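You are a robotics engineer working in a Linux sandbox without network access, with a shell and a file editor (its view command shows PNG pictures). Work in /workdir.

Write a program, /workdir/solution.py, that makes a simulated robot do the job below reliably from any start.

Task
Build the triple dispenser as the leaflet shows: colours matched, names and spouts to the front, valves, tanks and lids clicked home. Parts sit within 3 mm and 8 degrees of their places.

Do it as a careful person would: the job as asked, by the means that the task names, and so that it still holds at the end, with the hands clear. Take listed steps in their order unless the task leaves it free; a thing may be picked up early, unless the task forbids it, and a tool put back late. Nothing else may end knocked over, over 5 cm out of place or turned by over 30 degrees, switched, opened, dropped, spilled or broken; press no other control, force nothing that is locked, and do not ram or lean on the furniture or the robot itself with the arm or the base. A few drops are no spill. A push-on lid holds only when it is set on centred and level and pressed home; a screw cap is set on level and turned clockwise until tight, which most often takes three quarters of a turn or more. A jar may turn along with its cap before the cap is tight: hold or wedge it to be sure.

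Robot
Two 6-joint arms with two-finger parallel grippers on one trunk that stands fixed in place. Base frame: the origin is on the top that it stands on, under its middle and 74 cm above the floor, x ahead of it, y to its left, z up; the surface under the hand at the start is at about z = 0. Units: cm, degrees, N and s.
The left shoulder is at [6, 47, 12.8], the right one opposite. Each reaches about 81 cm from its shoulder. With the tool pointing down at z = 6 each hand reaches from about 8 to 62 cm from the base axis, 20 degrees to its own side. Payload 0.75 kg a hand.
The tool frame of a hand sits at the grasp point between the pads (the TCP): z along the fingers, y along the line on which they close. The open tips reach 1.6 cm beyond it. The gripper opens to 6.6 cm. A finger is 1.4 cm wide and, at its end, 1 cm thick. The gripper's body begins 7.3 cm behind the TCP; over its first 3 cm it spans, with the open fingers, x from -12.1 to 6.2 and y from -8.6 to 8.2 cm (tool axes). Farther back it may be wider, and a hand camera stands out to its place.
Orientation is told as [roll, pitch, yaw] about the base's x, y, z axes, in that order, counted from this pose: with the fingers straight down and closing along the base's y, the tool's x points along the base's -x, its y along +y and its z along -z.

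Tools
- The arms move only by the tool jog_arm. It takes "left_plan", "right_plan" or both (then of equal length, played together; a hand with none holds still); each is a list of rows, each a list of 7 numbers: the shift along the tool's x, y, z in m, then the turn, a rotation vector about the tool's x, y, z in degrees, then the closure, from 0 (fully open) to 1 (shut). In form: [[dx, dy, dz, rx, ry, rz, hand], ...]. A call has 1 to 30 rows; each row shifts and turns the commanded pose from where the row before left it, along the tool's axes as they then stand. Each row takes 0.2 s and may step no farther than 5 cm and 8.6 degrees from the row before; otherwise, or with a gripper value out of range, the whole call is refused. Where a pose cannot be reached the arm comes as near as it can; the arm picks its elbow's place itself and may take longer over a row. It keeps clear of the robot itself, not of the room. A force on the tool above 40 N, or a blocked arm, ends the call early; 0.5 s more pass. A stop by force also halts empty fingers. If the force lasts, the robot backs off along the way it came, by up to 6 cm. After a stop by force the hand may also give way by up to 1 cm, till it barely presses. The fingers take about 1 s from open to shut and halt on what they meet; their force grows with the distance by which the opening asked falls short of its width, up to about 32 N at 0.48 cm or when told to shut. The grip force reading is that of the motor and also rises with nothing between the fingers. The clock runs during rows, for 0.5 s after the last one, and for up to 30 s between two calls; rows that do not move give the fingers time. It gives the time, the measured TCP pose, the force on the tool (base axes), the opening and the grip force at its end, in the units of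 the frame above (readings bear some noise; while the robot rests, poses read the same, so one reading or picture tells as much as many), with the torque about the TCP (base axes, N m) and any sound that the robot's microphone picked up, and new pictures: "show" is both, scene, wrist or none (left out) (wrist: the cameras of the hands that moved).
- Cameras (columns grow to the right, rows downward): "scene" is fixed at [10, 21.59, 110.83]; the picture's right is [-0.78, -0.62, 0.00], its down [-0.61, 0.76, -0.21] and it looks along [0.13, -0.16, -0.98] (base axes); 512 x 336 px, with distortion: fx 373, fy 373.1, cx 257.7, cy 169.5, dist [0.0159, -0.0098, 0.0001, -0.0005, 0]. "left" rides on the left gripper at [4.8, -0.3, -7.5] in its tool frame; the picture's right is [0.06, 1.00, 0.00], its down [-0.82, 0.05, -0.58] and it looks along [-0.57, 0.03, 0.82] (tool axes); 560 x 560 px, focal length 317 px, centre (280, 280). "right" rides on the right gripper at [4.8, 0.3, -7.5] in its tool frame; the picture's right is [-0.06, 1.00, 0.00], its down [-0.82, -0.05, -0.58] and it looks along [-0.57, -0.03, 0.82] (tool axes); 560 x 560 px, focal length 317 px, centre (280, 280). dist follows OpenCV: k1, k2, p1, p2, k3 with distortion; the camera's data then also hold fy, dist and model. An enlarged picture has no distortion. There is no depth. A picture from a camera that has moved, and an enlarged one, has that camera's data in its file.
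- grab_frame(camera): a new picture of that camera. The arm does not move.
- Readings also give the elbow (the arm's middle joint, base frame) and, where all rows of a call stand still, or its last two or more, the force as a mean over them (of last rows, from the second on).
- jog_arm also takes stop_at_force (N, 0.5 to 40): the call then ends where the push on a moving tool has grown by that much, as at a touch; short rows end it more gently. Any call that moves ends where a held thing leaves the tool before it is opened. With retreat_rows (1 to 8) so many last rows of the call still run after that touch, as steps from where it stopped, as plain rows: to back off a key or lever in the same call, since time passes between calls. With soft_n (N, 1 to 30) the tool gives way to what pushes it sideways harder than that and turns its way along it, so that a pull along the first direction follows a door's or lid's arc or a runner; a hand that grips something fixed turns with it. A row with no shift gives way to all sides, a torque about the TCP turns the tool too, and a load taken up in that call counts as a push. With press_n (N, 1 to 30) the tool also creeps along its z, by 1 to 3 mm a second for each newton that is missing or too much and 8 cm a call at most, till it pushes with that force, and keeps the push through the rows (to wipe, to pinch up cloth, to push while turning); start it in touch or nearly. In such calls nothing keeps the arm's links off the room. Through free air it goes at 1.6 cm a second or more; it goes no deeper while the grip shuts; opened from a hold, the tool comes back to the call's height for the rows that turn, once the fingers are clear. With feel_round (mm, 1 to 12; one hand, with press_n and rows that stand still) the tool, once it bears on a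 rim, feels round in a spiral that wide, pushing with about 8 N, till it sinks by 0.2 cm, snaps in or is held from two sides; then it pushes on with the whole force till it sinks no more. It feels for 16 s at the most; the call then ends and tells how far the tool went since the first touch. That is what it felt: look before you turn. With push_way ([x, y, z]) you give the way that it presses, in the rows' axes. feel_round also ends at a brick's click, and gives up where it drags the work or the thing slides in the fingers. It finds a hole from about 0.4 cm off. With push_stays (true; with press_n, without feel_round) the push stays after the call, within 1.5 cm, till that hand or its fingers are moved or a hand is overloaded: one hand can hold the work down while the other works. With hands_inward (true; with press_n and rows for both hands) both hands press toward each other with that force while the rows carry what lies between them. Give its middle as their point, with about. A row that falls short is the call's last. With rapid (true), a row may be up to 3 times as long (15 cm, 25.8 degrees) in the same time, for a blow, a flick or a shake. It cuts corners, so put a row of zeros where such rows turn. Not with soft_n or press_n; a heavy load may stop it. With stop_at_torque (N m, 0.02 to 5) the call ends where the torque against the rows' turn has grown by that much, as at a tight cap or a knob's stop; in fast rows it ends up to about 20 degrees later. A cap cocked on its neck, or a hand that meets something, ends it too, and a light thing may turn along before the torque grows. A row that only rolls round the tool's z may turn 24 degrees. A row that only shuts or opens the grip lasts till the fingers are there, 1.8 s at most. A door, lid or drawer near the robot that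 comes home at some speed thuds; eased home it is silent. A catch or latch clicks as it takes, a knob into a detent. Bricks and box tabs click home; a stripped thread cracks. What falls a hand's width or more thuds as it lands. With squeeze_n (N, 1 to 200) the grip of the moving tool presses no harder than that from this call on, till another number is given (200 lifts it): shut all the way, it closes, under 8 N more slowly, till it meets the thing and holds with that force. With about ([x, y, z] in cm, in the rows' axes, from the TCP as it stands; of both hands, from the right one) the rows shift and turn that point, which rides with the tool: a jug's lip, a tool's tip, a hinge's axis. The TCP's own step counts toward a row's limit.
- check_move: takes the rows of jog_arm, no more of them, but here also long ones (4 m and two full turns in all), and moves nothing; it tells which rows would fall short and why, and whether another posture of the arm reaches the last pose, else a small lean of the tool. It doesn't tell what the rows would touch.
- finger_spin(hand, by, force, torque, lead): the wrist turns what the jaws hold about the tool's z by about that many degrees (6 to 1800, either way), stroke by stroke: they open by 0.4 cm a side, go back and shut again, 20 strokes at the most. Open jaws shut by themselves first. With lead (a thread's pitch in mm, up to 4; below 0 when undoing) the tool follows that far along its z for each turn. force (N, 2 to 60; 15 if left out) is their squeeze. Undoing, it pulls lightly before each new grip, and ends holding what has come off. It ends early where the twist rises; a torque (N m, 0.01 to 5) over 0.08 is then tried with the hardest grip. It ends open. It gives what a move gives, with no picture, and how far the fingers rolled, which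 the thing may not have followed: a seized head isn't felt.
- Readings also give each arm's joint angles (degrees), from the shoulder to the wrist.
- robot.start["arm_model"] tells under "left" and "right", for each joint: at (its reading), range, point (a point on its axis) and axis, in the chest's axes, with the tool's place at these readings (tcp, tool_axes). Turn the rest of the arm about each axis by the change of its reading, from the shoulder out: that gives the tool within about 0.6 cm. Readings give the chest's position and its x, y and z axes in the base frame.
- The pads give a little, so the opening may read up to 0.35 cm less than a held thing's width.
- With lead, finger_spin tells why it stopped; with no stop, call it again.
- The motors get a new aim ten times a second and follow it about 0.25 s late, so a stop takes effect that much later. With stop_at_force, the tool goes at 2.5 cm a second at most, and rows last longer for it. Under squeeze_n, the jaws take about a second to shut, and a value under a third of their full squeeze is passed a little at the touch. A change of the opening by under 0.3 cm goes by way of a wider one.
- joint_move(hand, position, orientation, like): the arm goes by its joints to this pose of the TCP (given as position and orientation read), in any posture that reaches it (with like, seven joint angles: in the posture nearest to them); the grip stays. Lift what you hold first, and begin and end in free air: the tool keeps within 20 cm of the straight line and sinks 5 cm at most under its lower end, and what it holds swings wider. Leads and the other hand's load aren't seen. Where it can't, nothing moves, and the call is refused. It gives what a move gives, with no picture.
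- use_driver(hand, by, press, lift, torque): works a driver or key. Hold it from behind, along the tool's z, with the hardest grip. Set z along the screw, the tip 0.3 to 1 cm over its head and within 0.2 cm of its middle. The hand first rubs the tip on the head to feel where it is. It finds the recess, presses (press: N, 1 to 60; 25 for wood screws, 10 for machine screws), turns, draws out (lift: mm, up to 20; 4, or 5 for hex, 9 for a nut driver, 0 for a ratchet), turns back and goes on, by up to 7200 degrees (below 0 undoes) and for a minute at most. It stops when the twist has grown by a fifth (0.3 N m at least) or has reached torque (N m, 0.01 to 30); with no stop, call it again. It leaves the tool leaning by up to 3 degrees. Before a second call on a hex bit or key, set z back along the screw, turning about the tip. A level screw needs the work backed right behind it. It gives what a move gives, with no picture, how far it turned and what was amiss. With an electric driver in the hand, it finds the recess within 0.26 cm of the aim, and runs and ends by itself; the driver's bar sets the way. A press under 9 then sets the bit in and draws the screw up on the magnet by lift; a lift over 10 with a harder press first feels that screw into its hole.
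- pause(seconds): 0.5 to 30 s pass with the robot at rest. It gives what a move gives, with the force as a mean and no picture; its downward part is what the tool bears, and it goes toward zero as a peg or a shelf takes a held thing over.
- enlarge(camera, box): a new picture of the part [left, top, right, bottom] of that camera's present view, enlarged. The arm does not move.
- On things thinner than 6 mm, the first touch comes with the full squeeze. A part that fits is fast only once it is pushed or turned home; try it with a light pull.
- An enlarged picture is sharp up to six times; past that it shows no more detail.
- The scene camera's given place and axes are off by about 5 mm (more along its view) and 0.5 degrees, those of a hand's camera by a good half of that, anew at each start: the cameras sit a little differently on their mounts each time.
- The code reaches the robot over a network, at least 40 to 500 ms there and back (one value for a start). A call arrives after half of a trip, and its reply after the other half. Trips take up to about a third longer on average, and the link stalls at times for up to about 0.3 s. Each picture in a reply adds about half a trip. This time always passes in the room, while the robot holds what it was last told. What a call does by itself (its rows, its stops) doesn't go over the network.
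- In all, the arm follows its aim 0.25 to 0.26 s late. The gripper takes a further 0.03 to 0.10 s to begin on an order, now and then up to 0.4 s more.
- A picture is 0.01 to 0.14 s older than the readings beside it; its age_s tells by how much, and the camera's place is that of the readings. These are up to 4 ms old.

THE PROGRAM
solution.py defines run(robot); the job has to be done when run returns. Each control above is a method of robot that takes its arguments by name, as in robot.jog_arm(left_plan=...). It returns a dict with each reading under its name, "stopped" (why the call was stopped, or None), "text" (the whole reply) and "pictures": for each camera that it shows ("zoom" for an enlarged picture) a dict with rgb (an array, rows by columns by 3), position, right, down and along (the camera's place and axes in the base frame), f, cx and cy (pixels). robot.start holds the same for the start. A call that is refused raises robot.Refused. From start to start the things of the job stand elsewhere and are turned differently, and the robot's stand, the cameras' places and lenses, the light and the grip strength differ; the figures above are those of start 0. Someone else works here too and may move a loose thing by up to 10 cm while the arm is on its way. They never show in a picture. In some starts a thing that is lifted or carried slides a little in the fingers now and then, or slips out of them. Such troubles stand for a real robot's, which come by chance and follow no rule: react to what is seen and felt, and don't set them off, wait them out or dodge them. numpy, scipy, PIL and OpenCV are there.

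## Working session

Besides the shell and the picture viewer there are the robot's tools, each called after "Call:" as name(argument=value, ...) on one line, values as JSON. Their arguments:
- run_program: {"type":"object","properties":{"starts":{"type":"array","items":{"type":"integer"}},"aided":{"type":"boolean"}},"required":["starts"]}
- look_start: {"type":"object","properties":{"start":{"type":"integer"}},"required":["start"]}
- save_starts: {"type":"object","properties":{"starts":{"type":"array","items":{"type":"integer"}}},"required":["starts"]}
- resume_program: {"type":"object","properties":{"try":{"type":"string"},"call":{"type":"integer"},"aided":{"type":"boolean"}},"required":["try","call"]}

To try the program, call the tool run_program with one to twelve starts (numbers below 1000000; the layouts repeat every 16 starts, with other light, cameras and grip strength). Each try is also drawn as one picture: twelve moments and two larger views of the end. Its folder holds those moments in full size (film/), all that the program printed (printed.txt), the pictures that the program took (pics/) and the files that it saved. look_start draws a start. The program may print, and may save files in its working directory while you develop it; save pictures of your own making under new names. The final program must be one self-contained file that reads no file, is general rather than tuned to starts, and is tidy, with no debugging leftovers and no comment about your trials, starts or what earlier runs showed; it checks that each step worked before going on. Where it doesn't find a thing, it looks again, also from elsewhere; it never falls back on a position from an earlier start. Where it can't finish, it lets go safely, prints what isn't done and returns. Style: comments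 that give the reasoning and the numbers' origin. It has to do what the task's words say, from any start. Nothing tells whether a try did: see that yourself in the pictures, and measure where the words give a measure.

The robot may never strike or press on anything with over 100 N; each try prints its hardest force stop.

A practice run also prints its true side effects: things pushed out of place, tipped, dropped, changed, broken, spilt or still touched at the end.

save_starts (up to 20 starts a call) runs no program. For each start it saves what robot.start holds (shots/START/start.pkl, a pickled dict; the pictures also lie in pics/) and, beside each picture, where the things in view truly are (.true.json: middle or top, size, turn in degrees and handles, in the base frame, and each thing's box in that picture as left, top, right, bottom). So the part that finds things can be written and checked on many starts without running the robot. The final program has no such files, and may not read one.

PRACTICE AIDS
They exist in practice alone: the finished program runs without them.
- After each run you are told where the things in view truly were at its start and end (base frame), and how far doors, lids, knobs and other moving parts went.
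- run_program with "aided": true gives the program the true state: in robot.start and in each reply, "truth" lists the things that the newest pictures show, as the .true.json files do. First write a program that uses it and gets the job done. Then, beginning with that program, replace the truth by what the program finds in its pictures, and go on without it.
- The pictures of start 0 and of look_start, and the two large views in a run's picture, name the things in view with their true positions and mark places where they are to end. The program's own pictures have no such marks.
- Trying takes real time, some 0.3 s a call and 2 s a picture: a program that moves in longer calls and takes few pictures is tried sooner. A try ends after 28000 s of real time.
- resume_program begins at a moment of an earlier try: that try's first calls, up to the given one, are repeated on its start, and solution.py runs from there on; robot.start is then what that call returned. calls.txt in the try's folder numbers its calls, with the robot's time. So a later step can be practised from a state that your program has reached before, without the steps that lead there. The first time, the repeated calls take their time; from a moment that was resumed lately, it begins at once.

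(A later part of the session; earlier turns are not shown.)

View /workdir/v/m.png

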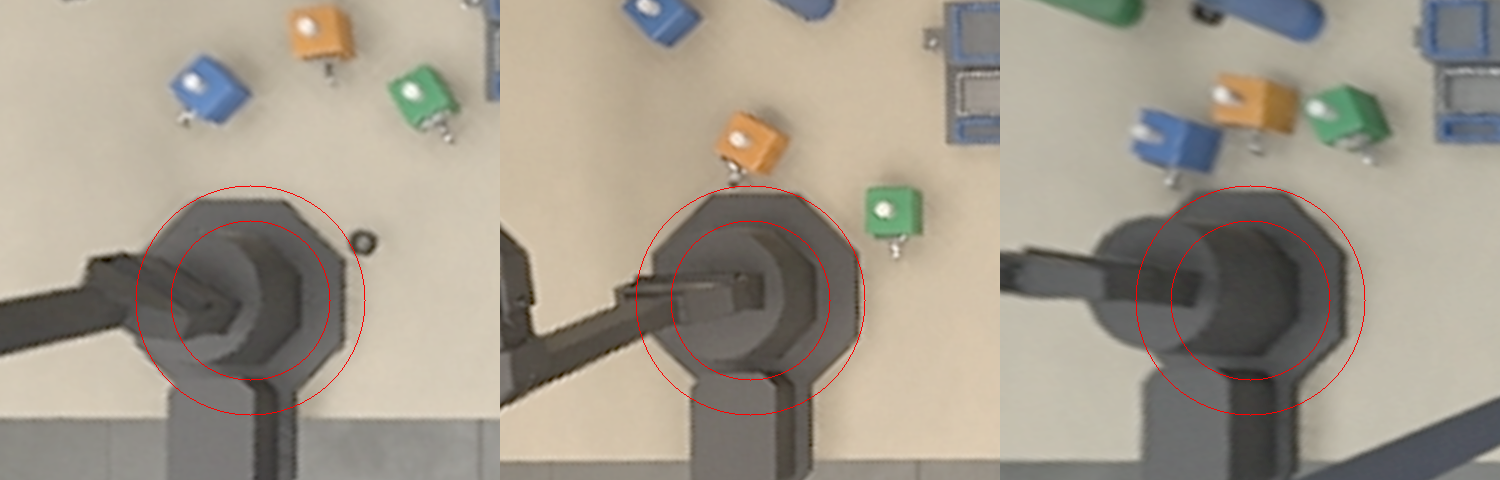

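```bash
cd /workdir; ls; wc -l src/*.py dev/full.py
```

```text
an1.pkl
an1.py
an1.txt
an2.py
an3.py
an4.py
an5.py
an6.py
ba.pkl
ba.py
ba2.pkl
ba2.py
base0.pkl
bases.pkl
build.py
cal.pkl
cal_base.py
cal_fing.py
cal_fing2.py
capv.py
chk.py
dbg.py
detail.txt
dev
e.py
ed.py
hv.py
hv2.py
montage.py
pics
plan_test.py
rect.py
runs
shots
sim.py
solution.py
src
src_v1
src_v2
start0
t.py
t1.py
t2.py
v
    79 src/10_geom.py
   139 src/20_models.py
   226 src/30_vision.py
   333 src/40_arm.py
   256 src/50_eye.py
   241 src/60_plan.py
   197 src/70_scene.py
   254 src/80_job.py
   265 src/90_build.py
     9 src/99_run.py
   107 dev/full.py
  2106 total
```

```bash
cd /workdir; cat src/80_job.py
```

```text
# ---------------------------------------------------------------------------
# The hands' work: taking a part, setting it down, and fitting it.
# ---------------------------------------------------------------------------

# Where each kind of part ends: its x and z in the dispenser's axes; the heights over
# that at which it meets the rim or the stub that guides it, below which it counts
# as in (heights read up to 0.4 too high) and at which it is let go; whether it
# clicks home, and whether it needs an enlarged picture. The parts high on a column
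# are let go early: 2 N sideways up there would lever the valve out of its catch.
Seat = collections.namedtuple("Seat", "x z entry inside release clicks fine")
SEATS = {"plate": Seat(SLOT_X, FLOOR, SLOT_RIM, 0.5, 0.08, False, True),
         "valve": Seat(0, DECK, SOCKET_RIM, 0.35, 0.15, True, True),
         "seal": Seat(0, DECK + 3.6, 1.6, 0.8, 0.12, False, True),
         "tank": Seat(0, DECK + 3.6, 0.75, 0.5, 0.25, True, False),
         "strainer": Seat(0, DECK + 9.8, 1.8, 1.6, 1.25, False, False),
         "lid": Seat(0, DECK + 10.8, 2.0, 1.2, 0.5, True, False)}
# How far apart the finger tips are to press on a part: on its rim, or shut on its middle.
TIPS_APART = {"plate": 0.0, "seal": 1.7, "tank": 3.8, "strainer": 3.8, "lid": 0.0}
APPROACH = 3.3     # the careful descent begins this far above the entry
# Play and chamfer catch a part that is up to 0.17 cm off. After two misses, the aim goes round the place by this much.
DETOURS = ((0, 0), (0, 0), (0.14, 0), (-0.14, 0), (0, 0.14), (0, -0.14))


def pinch(kind):
    """The place between the pads where a part is held, in the tool's axes."""
    return shift(z=TIP - HOLDS[kind].depth)


class Hands(Bench):
    def seat(self, kind, column):
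        return shift(SEATS[kind].x, self.columns[column], SEATS[kind].z)

    def measure(self, eye, part, doubt):
        """Fits a loose part again in the eye's picture. As it stands on the table, this also tells the hand's height."""
        part.pose[2, 3] = 0
        expect, own = eye.expectation(part.pose, False), spread(doubt, doubt, 0.05, 0.3, 0.3, 8 * doubt)
        fit = eye.fit(part.solids, expect, own, eye.scene(self.things(but=part)) + eye.fingers())
        if fit.support < 0.55 or fit.hits < 15:
            self.forget(part)
            raise Trouble(f"the {part} is not where it was")
        self.calibration.update(expect, fit, own + MODEL_ERROR * 4)
        part.shift_to(eye.arm.camera() @ fit.pose)

    def pick(self, part, move):
        side, hold, opening = move.side, HOLDS[part.kind], gape(part, move.grasp)
        arm, eye = self.arms[side], self.eyes[side]
        arm.closure = 1 - opening / 6.6
        high = lifted(part.pose @ move.grasp, max(CRUISE + 0.5 - hold.height, HOVER + 2), side)
        self.travel(side, shift(z=HOVER) @ part.pose @ move.grasp if high is None else forward(high, side))
        # Someone may have moved the part, or put another beside it.
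        eye.look()
        self.notice(eye)
        self.measure(eye, part, 0.7)
        goal = part.pose @ move.grasp
        if station_cost(self.room(but=part), side, goal, opening) + self.guard(side, goal) == np.inf:
            raise Trouble(f"there is no room for the hand at the {part}")
        arm.line(shift(z=HOVER) @ part.pose @ move.grasp)
        eye.look()
        self.measure(eye, part, 0.25)
        goal, point = part.pose @ move.grasp, pinch(part.kind)[:3, 3]
        arm.approach(goal, point, 0.6)
        arm.lower(goal, point, 0.05, 0.6, 0.6)
        if arm.height(goal, point) > 0.45:
            raise Trouble(f"the fingers met something over the {part}")
        arm.grip(0)
        if abs(arm.opening - width(part, move.grasp)) > 0.5:
            raise Trouble(f"the fingers did not close on the {part}")
        self.forget(part)
        # The pads centre and align the part; along them it stays as it stood.
        miss = untwist(inv(arm.pose() @ pinch(part.kind)) @ goal @ pinch(part.kind)) * (1, 0, 1, 0, 1, 0)
        part.pose = pinch(part.kind) @ twist(miss) @ inv(move.grasp @ pinch(part.kind))
        self.held, part.cov = part, np.zeros((6, 6))
        arm.rise(HOVER)
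        eye.look()
        self.measure_held(eye, doubt=4)

    def measure_held(self, eye, view=None, doubt=1):
        """Fits the part in the hand, starting from where it last was. If it is
        not there, it has slid along the pads or pivoted on them, and is sought."""
        part, view, mount = self.held, view or eye.view, eye.arm.mount()
        others = eye.scene(self.things()) + eye.fingers()
        carry = adjoint(inv(part.pose) @ pinch(part.kind))

        def attempt(slip, doubt):
            cov = part.cov + carry @ spread(*np.multiply((0.04, 0.012, 0.035, 0.13, 0.4, 0.17), doubt)) @ carry.T
            pose = pinch(part.kind) @ twist(slip) @ inv(pinch(part.kind)) @ part.pose
            return Fit(view, part.solids, inv(mount) @ pose, cov, others, reaches=(12, 8, 5, 3, 3))

        fit = attempt(np.zeros(6), doubt)
        if fit.support < 0.6:
            slips = itertools.product((-0.6, 0, 0.6), (0,), (0, 0.6), (0,), (-14, -7, 0, 7, 14), (0,))
            sought = max((attempt(np.array(slip), 6) for slip in slips), key=lambda fit: fit.hits * fit.support)
            fit = sought if sought.support > 0.7 and sought.hits > fit.hits else fit
        if fit.support > 0.4:
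            part.pose, part.cov = mount @ fit.pose, fit.cov

    def sight(self, eye, enlarged=False):
        """Measures the dispenser and the held part in one picture, so that the camera's own errors cancel."""
        view = eye.zoom(apply(eye.arm.pose(), self.held.pose[:3, 3]), 4.2) if enlarged else eye.look()
        self.calibrate(eye, 40, view)
        self.measure_held(eye, view)

    def let_go(self, side, pose, among):
        """Opens the hand and lifts it. The part is then at this pose, and one of that list."""
        arm, part = self.arms[side], self.held
        opening = gape(part, inv(part.pose))
        self.held, part.pose = None, pose
        among.append(part)
        self.believe()
        arm.grip(opening)
        arm.rise(HOVER)

    def set_down(self, side, place):
        """Stands the held part on the table."""
        arm, part = self.arms[side], self.held
        self.travel(side, shift(z=APPROACH) @ place @ inv(part.pose))
        self.eyes[side].look()
        self.measure_held(self.eyes[side])
        goal, foot = place @ inv(part.pose), part.pose[:3, 3]
        arm.approach(goal, foot, 0.9)
        arm.lower(goal, foot, -0.7, 0.35, 0.3)
        if arm.height(goal, foot) > 0.7:
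            raise Trouble(f"something stands where the {part} was to be set down")
        standing = arm.pose() @ part.pose
        self.let_go(side, shift(*standing[:2, 3]) @ turn(z=heading(standing)), self.sightings)

    def insert(self, side, column, place):
        """Brings the held part to its place, given in the dispenser's axes."""
        arm, eye, part = self.arms[side], self.eyes[side], self.held
        seat = SEATS[part.kind]

        def aim(detour=(0, 0)):
            """The tool's pose that seats the part, and the part's foot on the tool."""
            tool = self.calibration.base() @ place @ inv(part.pose)
            return shift(*apply(turn(z=heading(tool)), (*detour, 0))) @ tool, part.pose[:3, 3]

        def height():
            return arm.height(*aim())

        def start_over():
            arm.line(shift(z=seat.entry + APPROACH + 1.3 - height()) @ arm.pose())
            arm.line(shift(z=seat.entry + APPROACH) @ aim()[0])

        def descend(detour):
            """Gives whether the part has gone in. One that misses stands at its entry."""
            arm.approach(*aim(detour), seat.entry + 1)
            self.sight(eye, seat.fine)
            snaps = self.sounds.count("snap")
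            # Once the part is guided, steering would only lean on the column.
            free = arm.lower(*aim(detour), seat.entry - 0.1, 0.37, 0.6) and arm.lower(*aim(), seat.release, 0.4)
            stuck = height()
            # On a chamfer it takes about 10 N to slide the part, and the wrist with it, into line.
            if not free and stuck > seat.release + 0.2 and arm.press(aim()[1], lambda: height() < stuck - 0.15, 12):
                arm.lower(*aim(), seat.release, 0.4)
            return height() < seat.inside or self.sounds.count("snap") > snaps

        self.travel(side, shift(z=seat.entry + APPROACH) @ aim()[0])
        for detour in DETOURS:
            self.sight(eye)
            if posture_cost(inverse(aim()[0], side)) == np.inf:
                raise Trouble(f"the {part} has turned too far in the fingers")
            error = arm.error(*aim())
            if norm(error[:2]) > 0.45 or norm(error[3:]) > 2:
                start_over()
                self.sight(eye)
            owed = self.clicks_owed()
            if descend(detour):
                part.column, foot = column, part.pose[:3, 3]
                if part.kind == "valve":
                    arm.press(foot, lambda: self.clicks_owed() < owed, 14)
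                part.clicked = self.clicks_owed() < owed
                return self.let_go(side, place, self.fitted)
            start_over()
        raise Trouble(f"the {part} does not go in")

    def clicks_owed(self):
        """How many of the catches that ought to hold by now have not been heard to."""
        return sum(SEATS[part.kind].clicks for part in self.fitted) - self.sounds.count("snap") + self.sounds.count("pop")

    def reach_over(self, part, options, opening, height):
        """Brings a hand this high over a fitted part and looks. `options` lists, for each
        tilt, poses of the tool in the part's axes; gives the arm, the tilt and the pose chosen."""
        pose, room, best = self.calibration.base() @ part.pose, self.room(), (np.inf, None, None, None)
        for tilt, side in itertools.product(options, SHOULDERS):
            extra = abs(tilt) / 12 + 3 * (side in self.parked) + 1.5 * part.failures[side, tilt]
            cost, option = best_station(room, side, shift(z=0.6) @ pose, options[tilt], opening, best[0] - extra)
            if cost + extra < best[0]:
                best = cost + extra, side, tilt, option
        _, side, tilt, option = best
        if not side:
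            raise Trouble(f"no hand reaches the {part}")
        part.failures[side, tilt] += 1      # until it is heard to click
        self.arms[side].closure = 1 - opening / 6.6
        self.travel(side, shift(z=height) @ pose @ option)
        self.eyes[side].look()
        self.calibrate(self.eyes[side], 40)
        return self.arms[side], tilt, option

    def press_top(self, part, done):
        """Presses on a part with the finger tips. Unlike a grip, they do
        not hold it off the middle as its catch draws it home."""
        top = part.corners[:, 2].max()

        def edge(tilt):
            return np.array([-0.7 * np.sign(tilt), 0, TIP])

        options = {tilt: [shift(z=top) @ turn(z=yaw) @ turn(y=tilt) @ DOWN @ shift(*-edge(tilt)) for yaw in range(0, 360, 20)]
                   for tilt in TILTS}
        arm, tilt, option = self.reach_over(part, options, TIPS_APART[part.kind], APPROACH + 0.3)
        goal = self.calibration.base() @ part.pose @ option
        arm.approach(goal, edge(tilt), 1.6)
        arm.lower(goal, edge(tilt), 0.5, 0.37, 0.4)
        arm.tap(edge(tilt), done, 9 if SEATS[part.kind].clicks else 3)
        arm.rise(HOVER - 1)
        return self.eyes[arm.side]

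    def seated(self, eye, part):
        """Looks whether a part that does not click lies in its place. Gives how far it is
        off, in shares of the 3 mm and 8 degrees allowed, or None if it is not there at all."""
        eye.look()
        self.calibrate(eye, 40)
        others = eye.scene(self.loose + self.dispenser([other for other in self.fitted if other is not part])) + eye.fingers()
        fit = eye.fit(part.solids, eye.expectation(part.pose, True), spread(0.1, 0.1, 0.4, 4, 4, 2), others)
        if fit.seen > 25 and fit.support < 0.3:
            return None
        # What the picture leaves in doubt is not held against the part.
        off = np.abs(untwist(inv(inv(eye.arm.camera()) @ self.calibration.base() @ part.pose) @ fit.pose))
        return ((off - np.sqrt(np.diag(fit.cov))) / (0.3, 0.3, 0.3, 8, 8, 8)).max()

    def press_below(self, part, done):
        """Takes hold of a valve or a tank in the column and pushes it down; a catch takes
        only if its own part is pushed. The hand leans in from the front, clear of the lid,
        and holds a valve 1.3 cm before its middle, clear of the tank."""
        point, ahead = pinch(part.kind)[:3, 3], -1.3 if part.kind == "valve" else 0.0
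        options = {tilt: [shift(ahead, 0, 2.2) @ turn(y=tilt) @ DOWN @ shift(*-point)] for tilt in (-32, -40, -48, -56)}
        top = max(other.pose[2, 3] + other.corners[:, 2].max() for other in self.fitted if other.column == part.column)
        clear = max(top - part.pose[2, 3] + 0.5, APPROACH)
        arm, _, option = self.reach_over(part, options, 6.6, clear)

        def goal():
            return self.calibration.base() @ part.pose @ option

        arm.line(shift(z=APPROACH) @ goal())
        self.eyes[arm.side].look()
        self.calibrate(self.eyes[arm.side], 40)
        arm.approach(goal(), point, 0.9)
        arm.lower(goal(), point, 0.1, 0.4, 0.6)
        arm.grip(0)
        if abs(arm.opening - width(part, option)) < 0.5:
            arm.press(point, done, 12)
        arm.grip(6.6)
        arm.line(shift(z=clear) @ goal())
```

```bash
cd /workdir; cat src/90_build.py src/99_run.py; cat dev/full.py
```

```text
# ---------------------------------------------------------------------------
# The job.
# ---------------------------------------------------------------------------

class Job(Hands):
    def __init__(self, robot):
        super().__init__(robot)
        self.last_place = None      # where the part last handled came from, or fell
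        self.excused = 0            # clicks that have been sought in vain
        self.askew = []             # fitted parts that do not look right

    def look_round(self):
        self.find_leaflet(self.find_dispenser())
        for side in SHOULDERS:
            self.calibrate_arm(side)
            self.survey(side)

    def open_columns(self, kind):
        return [column for column in self.columns
                if not any(part.kind == kind and part.column == column for part in self.fitted)]

    def candidates(self, kind, column):
        """The loose parts that may go to this place."""
        parts = [part for part in self.loose if part.kind == kind and part.colour == PLAIN.get(kind, column)]
        return parts[:len(self.open_columns(kind)) if kind in PLAIN else 1]

    def search(self, kind):
        """Looks for missing parts: round where one was last, and then over the whole table."""
        def found():
            columns = self.open_columns(kind)
            parts = {part for column in columns for part in self.candidates(kind, column)}
            return sum(part.evidence > 15 for part in parts) >= len(columns)

        for yaws in ((-30, 0, 30), (150, 180, 210), (60, 90, 120), (240, 270, 300)):
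            if not found() and self.last_place is not None:
                eye = self.look_at(self.last_place, 30, SHOULDERS, yaws)
                if eye:
                    self.notice(eye)
        for side in sorted(SHOULDERS, key=lambda side: side in self.parked):
            if not found():
                self.survey(side)

    def find_front(self, part):
        """A plate's name shows only from the side, a valve's spout also from above."""
        tried = []

        def dislike(camera):
            way = camera[:3, 3] - part.middle()
            way /= norm(way)
            shallow = 20 * max(0, 0.55 - abs(way @ part.pose[:3, 0])) if part.kind == "plate" else 0
            return shallow + 5 * any(angle_between(way, other) < 20 for other in tried)

        while not part.front_known:
            eye = len(tried) < 4 and self.look_at(part.middle(), 21, SHOULDERS, tilts=(0, -20, 20, -35, 35), dislike=dislike)
            if not eye:
                raise Trouble(f"the front of the {part} is not to be seen")
            tried.append(eye.arm.camera()[:3, 3] - part.middle())
            self.notice(eye)
            if not part.front_known:
                self.measure(eye, part, 0.7)
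                eye.read_front(part, self.things(but=part))

    def choose(self, kind):
        """The part and column to do next, with the direct move and a rough cost of going by the table instead."""
        columns, options = self.open_columns(kind), {}
        for column in columns:
            goal = self.calibration.base() @ self.seat(kind, column)
            for part in self.candidates(kind, column):
                self.find_front(part)
                room = self.room(but=part)
                move = best_move(room, part, part.pose, goal)
                relay = np.inf
                if move.cost > RELAY and (part.relays < 2 or not move.side):
                    relay = RELAY + sum(best_move(room, part, pose, pose).cost for pose in (part.pose, goal)) / 2
                options[part, column] = min(move.cost, relay + 1, 99), move, relay
        if not options:
            raise Trouble(f"no {kind} is to be seen")
        parts = list(dict.fromkeys(part for part, _ in options))
        pairs = min(([pair for pair in zip(parts, order) if pair in options] for order in itertools.permutations(columns)),
                    key=lambda pairs: sum(options[pair][0] - 1000 for pair in pairs))
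        # Keeping to one hand saves parking it.
        pair = min(pairs, key=lambda pair: options[pair][0] + 3 * (options[pair][1].side in self.parked))
        return *pair, *options[pair][1:]

    def carry(self, part, move, column=None):
        """Makes a move: into a column, or else to a place on the table."""
        self.last_place = part.middle()
        place = inv(self.calibration.base()) @ move.goal
        try:
            self.pick(part, move)
            if column:
                self.insert(move.side, column, self.seat(part.kind, column) @ turn(z=heading(place)))
            else:
                part.relays += 1
                self.set_down(move.side, move.goal)
        except Trouble:
            part.failures[move.side, move.tilt] += part in self.loose or part is self.held
            self.recover(move.side)
            raise

    def recover(self, side):
        """Frees a hand after a trouble: a part that it still holds is stood on the table."""
        arm = self.arms[side]
        if self.held:
            arm.send(arm.still(3))
            if abs(arm.opening - width(self.held, inv(self.held.pose))) < 0.6:
                return self.put_aside(side)
            self.last_place, self.held = arm.pose()[:3, 3] * (1, 1, 0), None
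        arm.grip(6.6)
        if arm.pose()[2, 3] < CRUISE:
            arm.rise(HOVER + 2)

    def put_aside(self, side):
        """Stands the held part on a free spot near where it came from. If that
        fails three times, it is lowered until it bears on whatever is below."""
        arm, part, room = self.arms[side], self.held, self.room()
        spots = (shift(*self.last_place[:2]) @ turn(z=bearing) @ shift(x=distance) @ turn(z=yaw)
                 for distance in range(0, 25, 4) for bearing in range(0, 360, 45 if distance else 360) for yaw in range(0, 360, 45))
        tried = []
        for spot in spots:
            tool = spot @ inv(part.pose)
            if (len(tried) < 3 and all(norm(spot[:2, 3] - other) > 3 for other in tried)
                    and room.distance(apply(spot, part.corners)) > 0.8
                    and station_cost(room, side, tool, gape(part, inv(part.pose)), 4) + self.guard(side, tool) < 4):
                tried.append(spot[:2, 3])
                try:
                    return self.set_down(side, spot)
                except Trouble as trouble:
                    print(f"Trying another spot: {trouble}.")
        foot = part.pose[:3, 3]
        arm.lower(shift(z=-apply(arm.pose(), foot)[2]) @ arm.pose(), foot, -0.5, 1.2)
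        self.let_go(side, arm.pose() @ part.pose, self.sightings)

    def advance(self, kind):
        """Makes one move towards having all three parts of a kind in place."""
        self.search(kind)
        part, column, move, relay_cost = self.choose(kind)
        if relay_cost < move.cost:
            room = self.room(but=part)
            relay = best_relay(room, room, part, self.calibration.base() @ self.seat(kind, column))
            if relay.cost < move.cost:
                return self.carry(part, relay)
        if not move.side:
            return self.make_room(part)
        self.carry(part, move, column)
        if not SEATS[kind].clicks:
            self.settle(self.eyes[move.side], part)
        self.secure(column)

    def goal_for(self, part):
        """Roughly where a part is to go; one that fits any column stands for the middle one."""
        column = min(self.columns, key=lambda column: abs(self.columns[column])) if part.kind in PLAIN else part.colour
        return self.calibration.base() @ self.seat(part.kind, column)

    def make_room(self, part):
        """Stands a neighbour elsewhere that keeps the hand from a part."""
        def distance(other):
            return norm((other.middle() - part.middle())[:2]) - other.corners[:, 2].max() / 2

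        keep_free = Thing("space", None, part.pose, [Solid(lathe((6, 0), (6, 0.6), n=12))])
        for other in sorted((other for other in self.loose if other is not part and other.relays < 3), key=distance):
            if distance(other) < 10:
                move = best_relay(self.room(but=other), self.room(but=other, more=[keep_free]), other, self.goal_for(other))
                if move.side:
                    return self.carry(other, move)
        # Perhaps it was seen amiss; it will be looked for afresh.
        self.last_place = part.middle()
        self.forget(part)
        raise Trouble(f"no hand can bring the {part} to its place")

    def settle(self, eye, part):
        """Checks a part that has no catch, and taps it if it has not dropped home."""
        off = self.seated(eye, part)
        if off is not None and off > 1:
            off = self.seated(self.press_top(part, lambda: False), part)
        if off is None:
            self.fitted.remove(part)
            self.last_place = apply(self.calibration.base(), part.pose[:3, 3])
            raise Trouble(f"the {part} has not stayed in its place")
        if off > 1:
            self.askew.append(part)

    def secure(self, column):
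        """Presses parts home until no click is owed. A sound does not tell which catch made it, so the
        likeliest go first: a part not yet heard, then the valves, which let go most easily, then the rest."""
        tries = collections.Counter()

        def rank(part):
            here = part.column == column
            return part.clicked * (3 - 2 * here if part.kind == "valve" else 5.4 - 0.3 * here) + 1.5 * tries[part]

        for _ in range(16):
            part = min((part for part in self.fitted if SEATS[part.kind].clicks), key=rank, default=None)
            if self.clicks_owed() <= self.excused or rank(part) > 5.4:
                break
            stack = [other for other in self.fitted if other.column == part.column and other.kind != "plate"]
            start = len(self.sounds)

            def done():
                return self.clicks_owed() <= self.excused or "snap" in self.sounds[start:]

            try:
                (self.press_top if part is stack[-1] and part.kind != "valve" else self.press_below)(part, done)
            except Trouble as trouble:
                print(f"Going on: {trouble}.")
                for side in set(SHOULDERS) - self.parked:
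                    self.recover(side)
            tries[part] += 1
            if "snap" in self.sounds[start:]:
                part.clicked = True
                part.failures.clear()
            if "pop" in self.sounds[start:]:
                column, tries[stack[0]] = part.column, 0
        self.excused = self.clicks_owed()

    def clear_the_way(self):
        """Strainers and lids close to the base are harder to reach once the tanks stand; those are moved first."""
        towers = self.dispenser([Thing(kind, column, self.seat(kind, column))
                                 for kind in ("tank", "lid") for column in self.columns], base=False)
        for part in [part for part in self.loose if part.kind in ("strainer", "lid")]:
            room, later = self.room(but=part), self.room(but=part, more=towers)
            if best_move(later, part, part.pose, part.pose).cost > best_move(room, part, part.pose, part.pose).cost + RELAY:
                # The goal is taken high, clear of the towers, which only stand for what is to come.
                move = best_relay(room, later, part, shift(z=4) @ self.goal_for(part))
                if move.side:
                    self.carry(part, move)

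    def persist(self, action, done, tries):
        """Repeats an action until it is done, or has met with so many troubles."""
        while not done():
            try:
                action()
            except Trouble as trouble:
                tries -= 1
                if not tries or self.held:
                    raise
                print(f"Trying again: {trouble}.")

    def build(self):
        self.look_round()
        for kind in STEPS:
            if kind == "tank":
                try:
                    self.clear_the_way()
                except Trouble as trouble:
                    print(f"Going on: {trouble}.")
            self.persist(lambda: self.advance(kind), lambda: not self.open_columns(kind), 8)
        self.excused = 0
        self.secure(None)

    def finish(self):
        """Lets go, takes both hands away and tells what is not done."""
        for side in set(SHOULDERS) - self.parked:
            try:
                self.recover(side)
                self.park(side)
            except Trouble as trouble:
                print(f"The {side} hand stays where it is: {trouble}.")
        undone = [f"{column} {kind}" for kind in STEPS for column in self.open_columns(kind)]
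        undone += [f"{part.column} {part.kind} (askew)" for part in self.askew]
        if self.clicks_owed() > 0:
            undone.append(f"{self.clicks_owed()} of the catches")
        print("Not done: " + ", ".join(undone) + "." if undone or not self.columns else "The dispenser is built.")


def run(robot):
    job = Job(robot)
    try:
        job.build()
    except (Trouble, robot.Refused) as trouble:
        print(f"Giving up: {trouble}.")
    job.finish()


# ---- development logging ----
import time, traceback
np.set_printoptions(precision=2, suppress=True, linewidth=190, floatmode='fixed')
DETAIL=open('detail.txt','w')
def log(*a): print(*a,file=DETAIL,flush=True)
class S: clock=0; n=0; ctx=None; quiet=0; calls=0; reply={}; truth=[]; note=[]
def bgr(view): return np.clip(view.image[:,:,::-1]*160,0,255).astype(np.uint8).copy()
def overlay(view,fit):
    im=bgr(view)
    for s in fit.solids:
        Q=apply(fit.pose,s.corners)
        if Q[:,2].min()>.3 and s.colour: cv2.polylines(im,[(cv2.convexHull(view.pixels(Q).astype(np.float32))*16).astype(np.int32)],True,(0,0,255),1,cv2.LINE_AA,4)
    for t,ok in zip(fit.targets,fit.on_edge): cv2.circle(im,tuple(int(round(a)) for a in t),1,(0,255,255) if ok else (255,0,255),-1)
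    return im
def wrapm(cls,name):
    def deco(f):
        old=getattr(cls,name); setattr(cls,name,lambda self,*a,**k: f(old,self,*a,**k))
    return deco
FITS=[]
@wrapm(Fit,'__init__')
def _(old,self,*a,**k): old(self,*a,**k); FITS.append(self); del FITS[:-40]
def show(tag,f):
    S.n+=1; cv2.imwrite('o%03d.jpg'%S.n,overlay(f.view,f),[1,80]); log('      fit',S.n,tag,'c%d'%S.calls,f.seen,'%.2f'%f.support,f.change,np.sqrt(np.diag(f.cov))[:3])
class Proxy:
    def __init__(s,r): s.r=r; s.start=r.start; s.Refused=r.Refused
    def __getattr__(s,n):
        def call(**k):
            r=getattr(s.r,n)(**k); S.calls+=1; S.truth=r.get('truth') or S.truth
            if 'clock' in r: S.clock=r['clock']; S.reply=r
            if r.get('heard'): log('   HEARD',r['heard'],'c%d'%S.calls); S.note.append(r['heard'])
            if n=='jog_arm' and (r['stopped'] or 'out of reach' in r['text']): log('   TEXT c%d'%S.calls,r['stopped'],re.findall('out of reach.*',r['text']))
            return r
        return call
@wrapm(Arm,'approach')
def _(old,self,goal,point,*a):
    S.ctx=goal,point; log('  approach',a,'from',-self.error(goal,point)); old(self,goal,point,*a)
@wrapm(Arm,'lower')
def _(old,self,goal,point,*a):
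    S.ctx=goal,point; log('  lower',np.round(a,2),'from',-self.error(goal,point),'drag %.1f'%self.drag); r=old(self,goal,point,*a)
    if not r: log('  blocked')
    return r
@wrapm(Arm,'nudge')
def _(old,self,step):
    old(self,step); F=S.reply.get(self.side+'_mean force') or [0]
    log('    c%d'%(S.calls),-self.error(*S.ctx),'F',np.round(F,1),'step',step[:5])
@wrapm(Arm,'press')
def _(old,self,p,d,most):
    log('  press',most); r=old(self,p,d,most); log('  pressed',r)
    if 'stuck' in d.__code__.co_freevars: S.note.append('wedge%d'%r)
    return r
@wrapm(Arm,'tap')
def _(old,self,p,d,most): log('  tap',most); old(self,p,d,most); log('  tapped')
@wrapm(Hands,'seated')
def _(old,self,eye,part):
    r=old(self,eye,part); show('seated %s'%r,FITS[-1])
    if r is None or r>.6: S.lines[-1]+=' seat=%s'%(r and round(r,1))
    return r
@wrapm(Bench,'calibrate')
def _(old,self,*a): r=old(self,*a); show('base %s'%r,FITS[-1]); return r
@wrapm(Hands,'measure')
def _(old,self,eye,part,d):
    try: old(self,eye,part,d)
    finally: show('table',FITS[-1])
@wrapm(Hands,'measure_held')
def _(old,self,eye,*a,**k):
    p=self.held.pose; del FITS[:]; old(self,eye,*a,**k); show('held',FITS[0])
    if len(FITS)>1: show('sought',max(FITS[1:],key=lambda f:f.hits*f.support)); S.note.append('sought')
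    log('      held moved',untwist(inv(pinch(self.held.kind))@self.held.pose@inv(p)@pinch(self.held.kind)),'w',eye.arm.opening)
@wrapm(Hands,'sight')
def _(old,self,eye,*a):
    if not a: S.note.append('try')
    old(self,eye,*a)
@wrapm(Job,'look_round')
def _(old,self):
    old(self); print('base',self.calibration.state[:4],'n',len(self.loose),'least',round(self.loose[-1].evidence),'fronts?',sum(not p.front_known for p in self.loose),'t',S.clock)
    log('leaflet',[t.pose[:2,3] for t in self.surroundings[1:]])
    for p in self.sightings: log(p,p.pose[:3,3],round(heading(p.pose)),round(p.evidence),p.front_known,p in self.loose)
@wrapm(Hands,'press_top')
def _(old,self,part,d): log(' = press_top',part,'c%d'%S.calls); S.note.append('TOP'+part.kind[0]); return old(self,part,d)
@wrapm(Hands,'press_below')
def _(old,self,part,d): log(' = press_below',part,'c%d'%S.calls); S.note.append('PINCH'+part.kind[0]); old(self,part,d)
@wrapm(Hands,'reach_over')
def _(old,self,*a): r=old(self,*a); log('  over',r[0].side,r[1],r[0].q); return r
@wrapm(Job,'secure')
def _(old,self,column):
    S.note=[]; old(self,column)
    if S.note: S.lines[-1]+=' | '+' '.join(S.note)+(' OWED' if self.excused else ''); log('SECURED',S.lines[-1])
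S.lines=[]
@wrapm(Job,'carry')
def _(old,self,part,move,column=None):
    S.note=[]; t0=S.clock; log('\n==',part,part.pose[:2,3],move.side,'tilt',move.tilt,'cost %.1f'%move.cost,'->',column or move.goal[:2,3],'t%.0f c%d'%(S.clock,S.calls),inverse(move.goal@move.grasp,move.side))
    try: old(self,part,move,column)
    except Trouble as e: log('TROUBLE',e,S.note); S.lines.append('%s %s%d TROUBLE c%d %s'%(part,move.side[0],move.tilt,S.calls,' '.join(S.note))); raise
    n=S.note.count('try')
    line='%s %s%d%s %s'%((part.colour[0]+'.' if part.kind not in PLAIN else '')+part.kind[:3],move.side[0],move.tilt,' x%d'%n if n>1 else '' if column else ' relay',' '.join(n for n in S.note if n!='try'))
    S.lines.append(line.strip()); log('DONE',line)
def run(robot):
    job=Job(Proxy(robot))
    try:
        try: job.build()
        except (Trouble, robot.Refused) as trouble: print(f"Giving up: {trouble}.")
        job.finish()
    except Exception as e:
        log(traceback.format_exc()); print('CRASH',repr(e)[:200])
    print('; '.join(S.lines)); print('owed',job.clicks_owed(),'cpu %.0f'%time.process_time())
```

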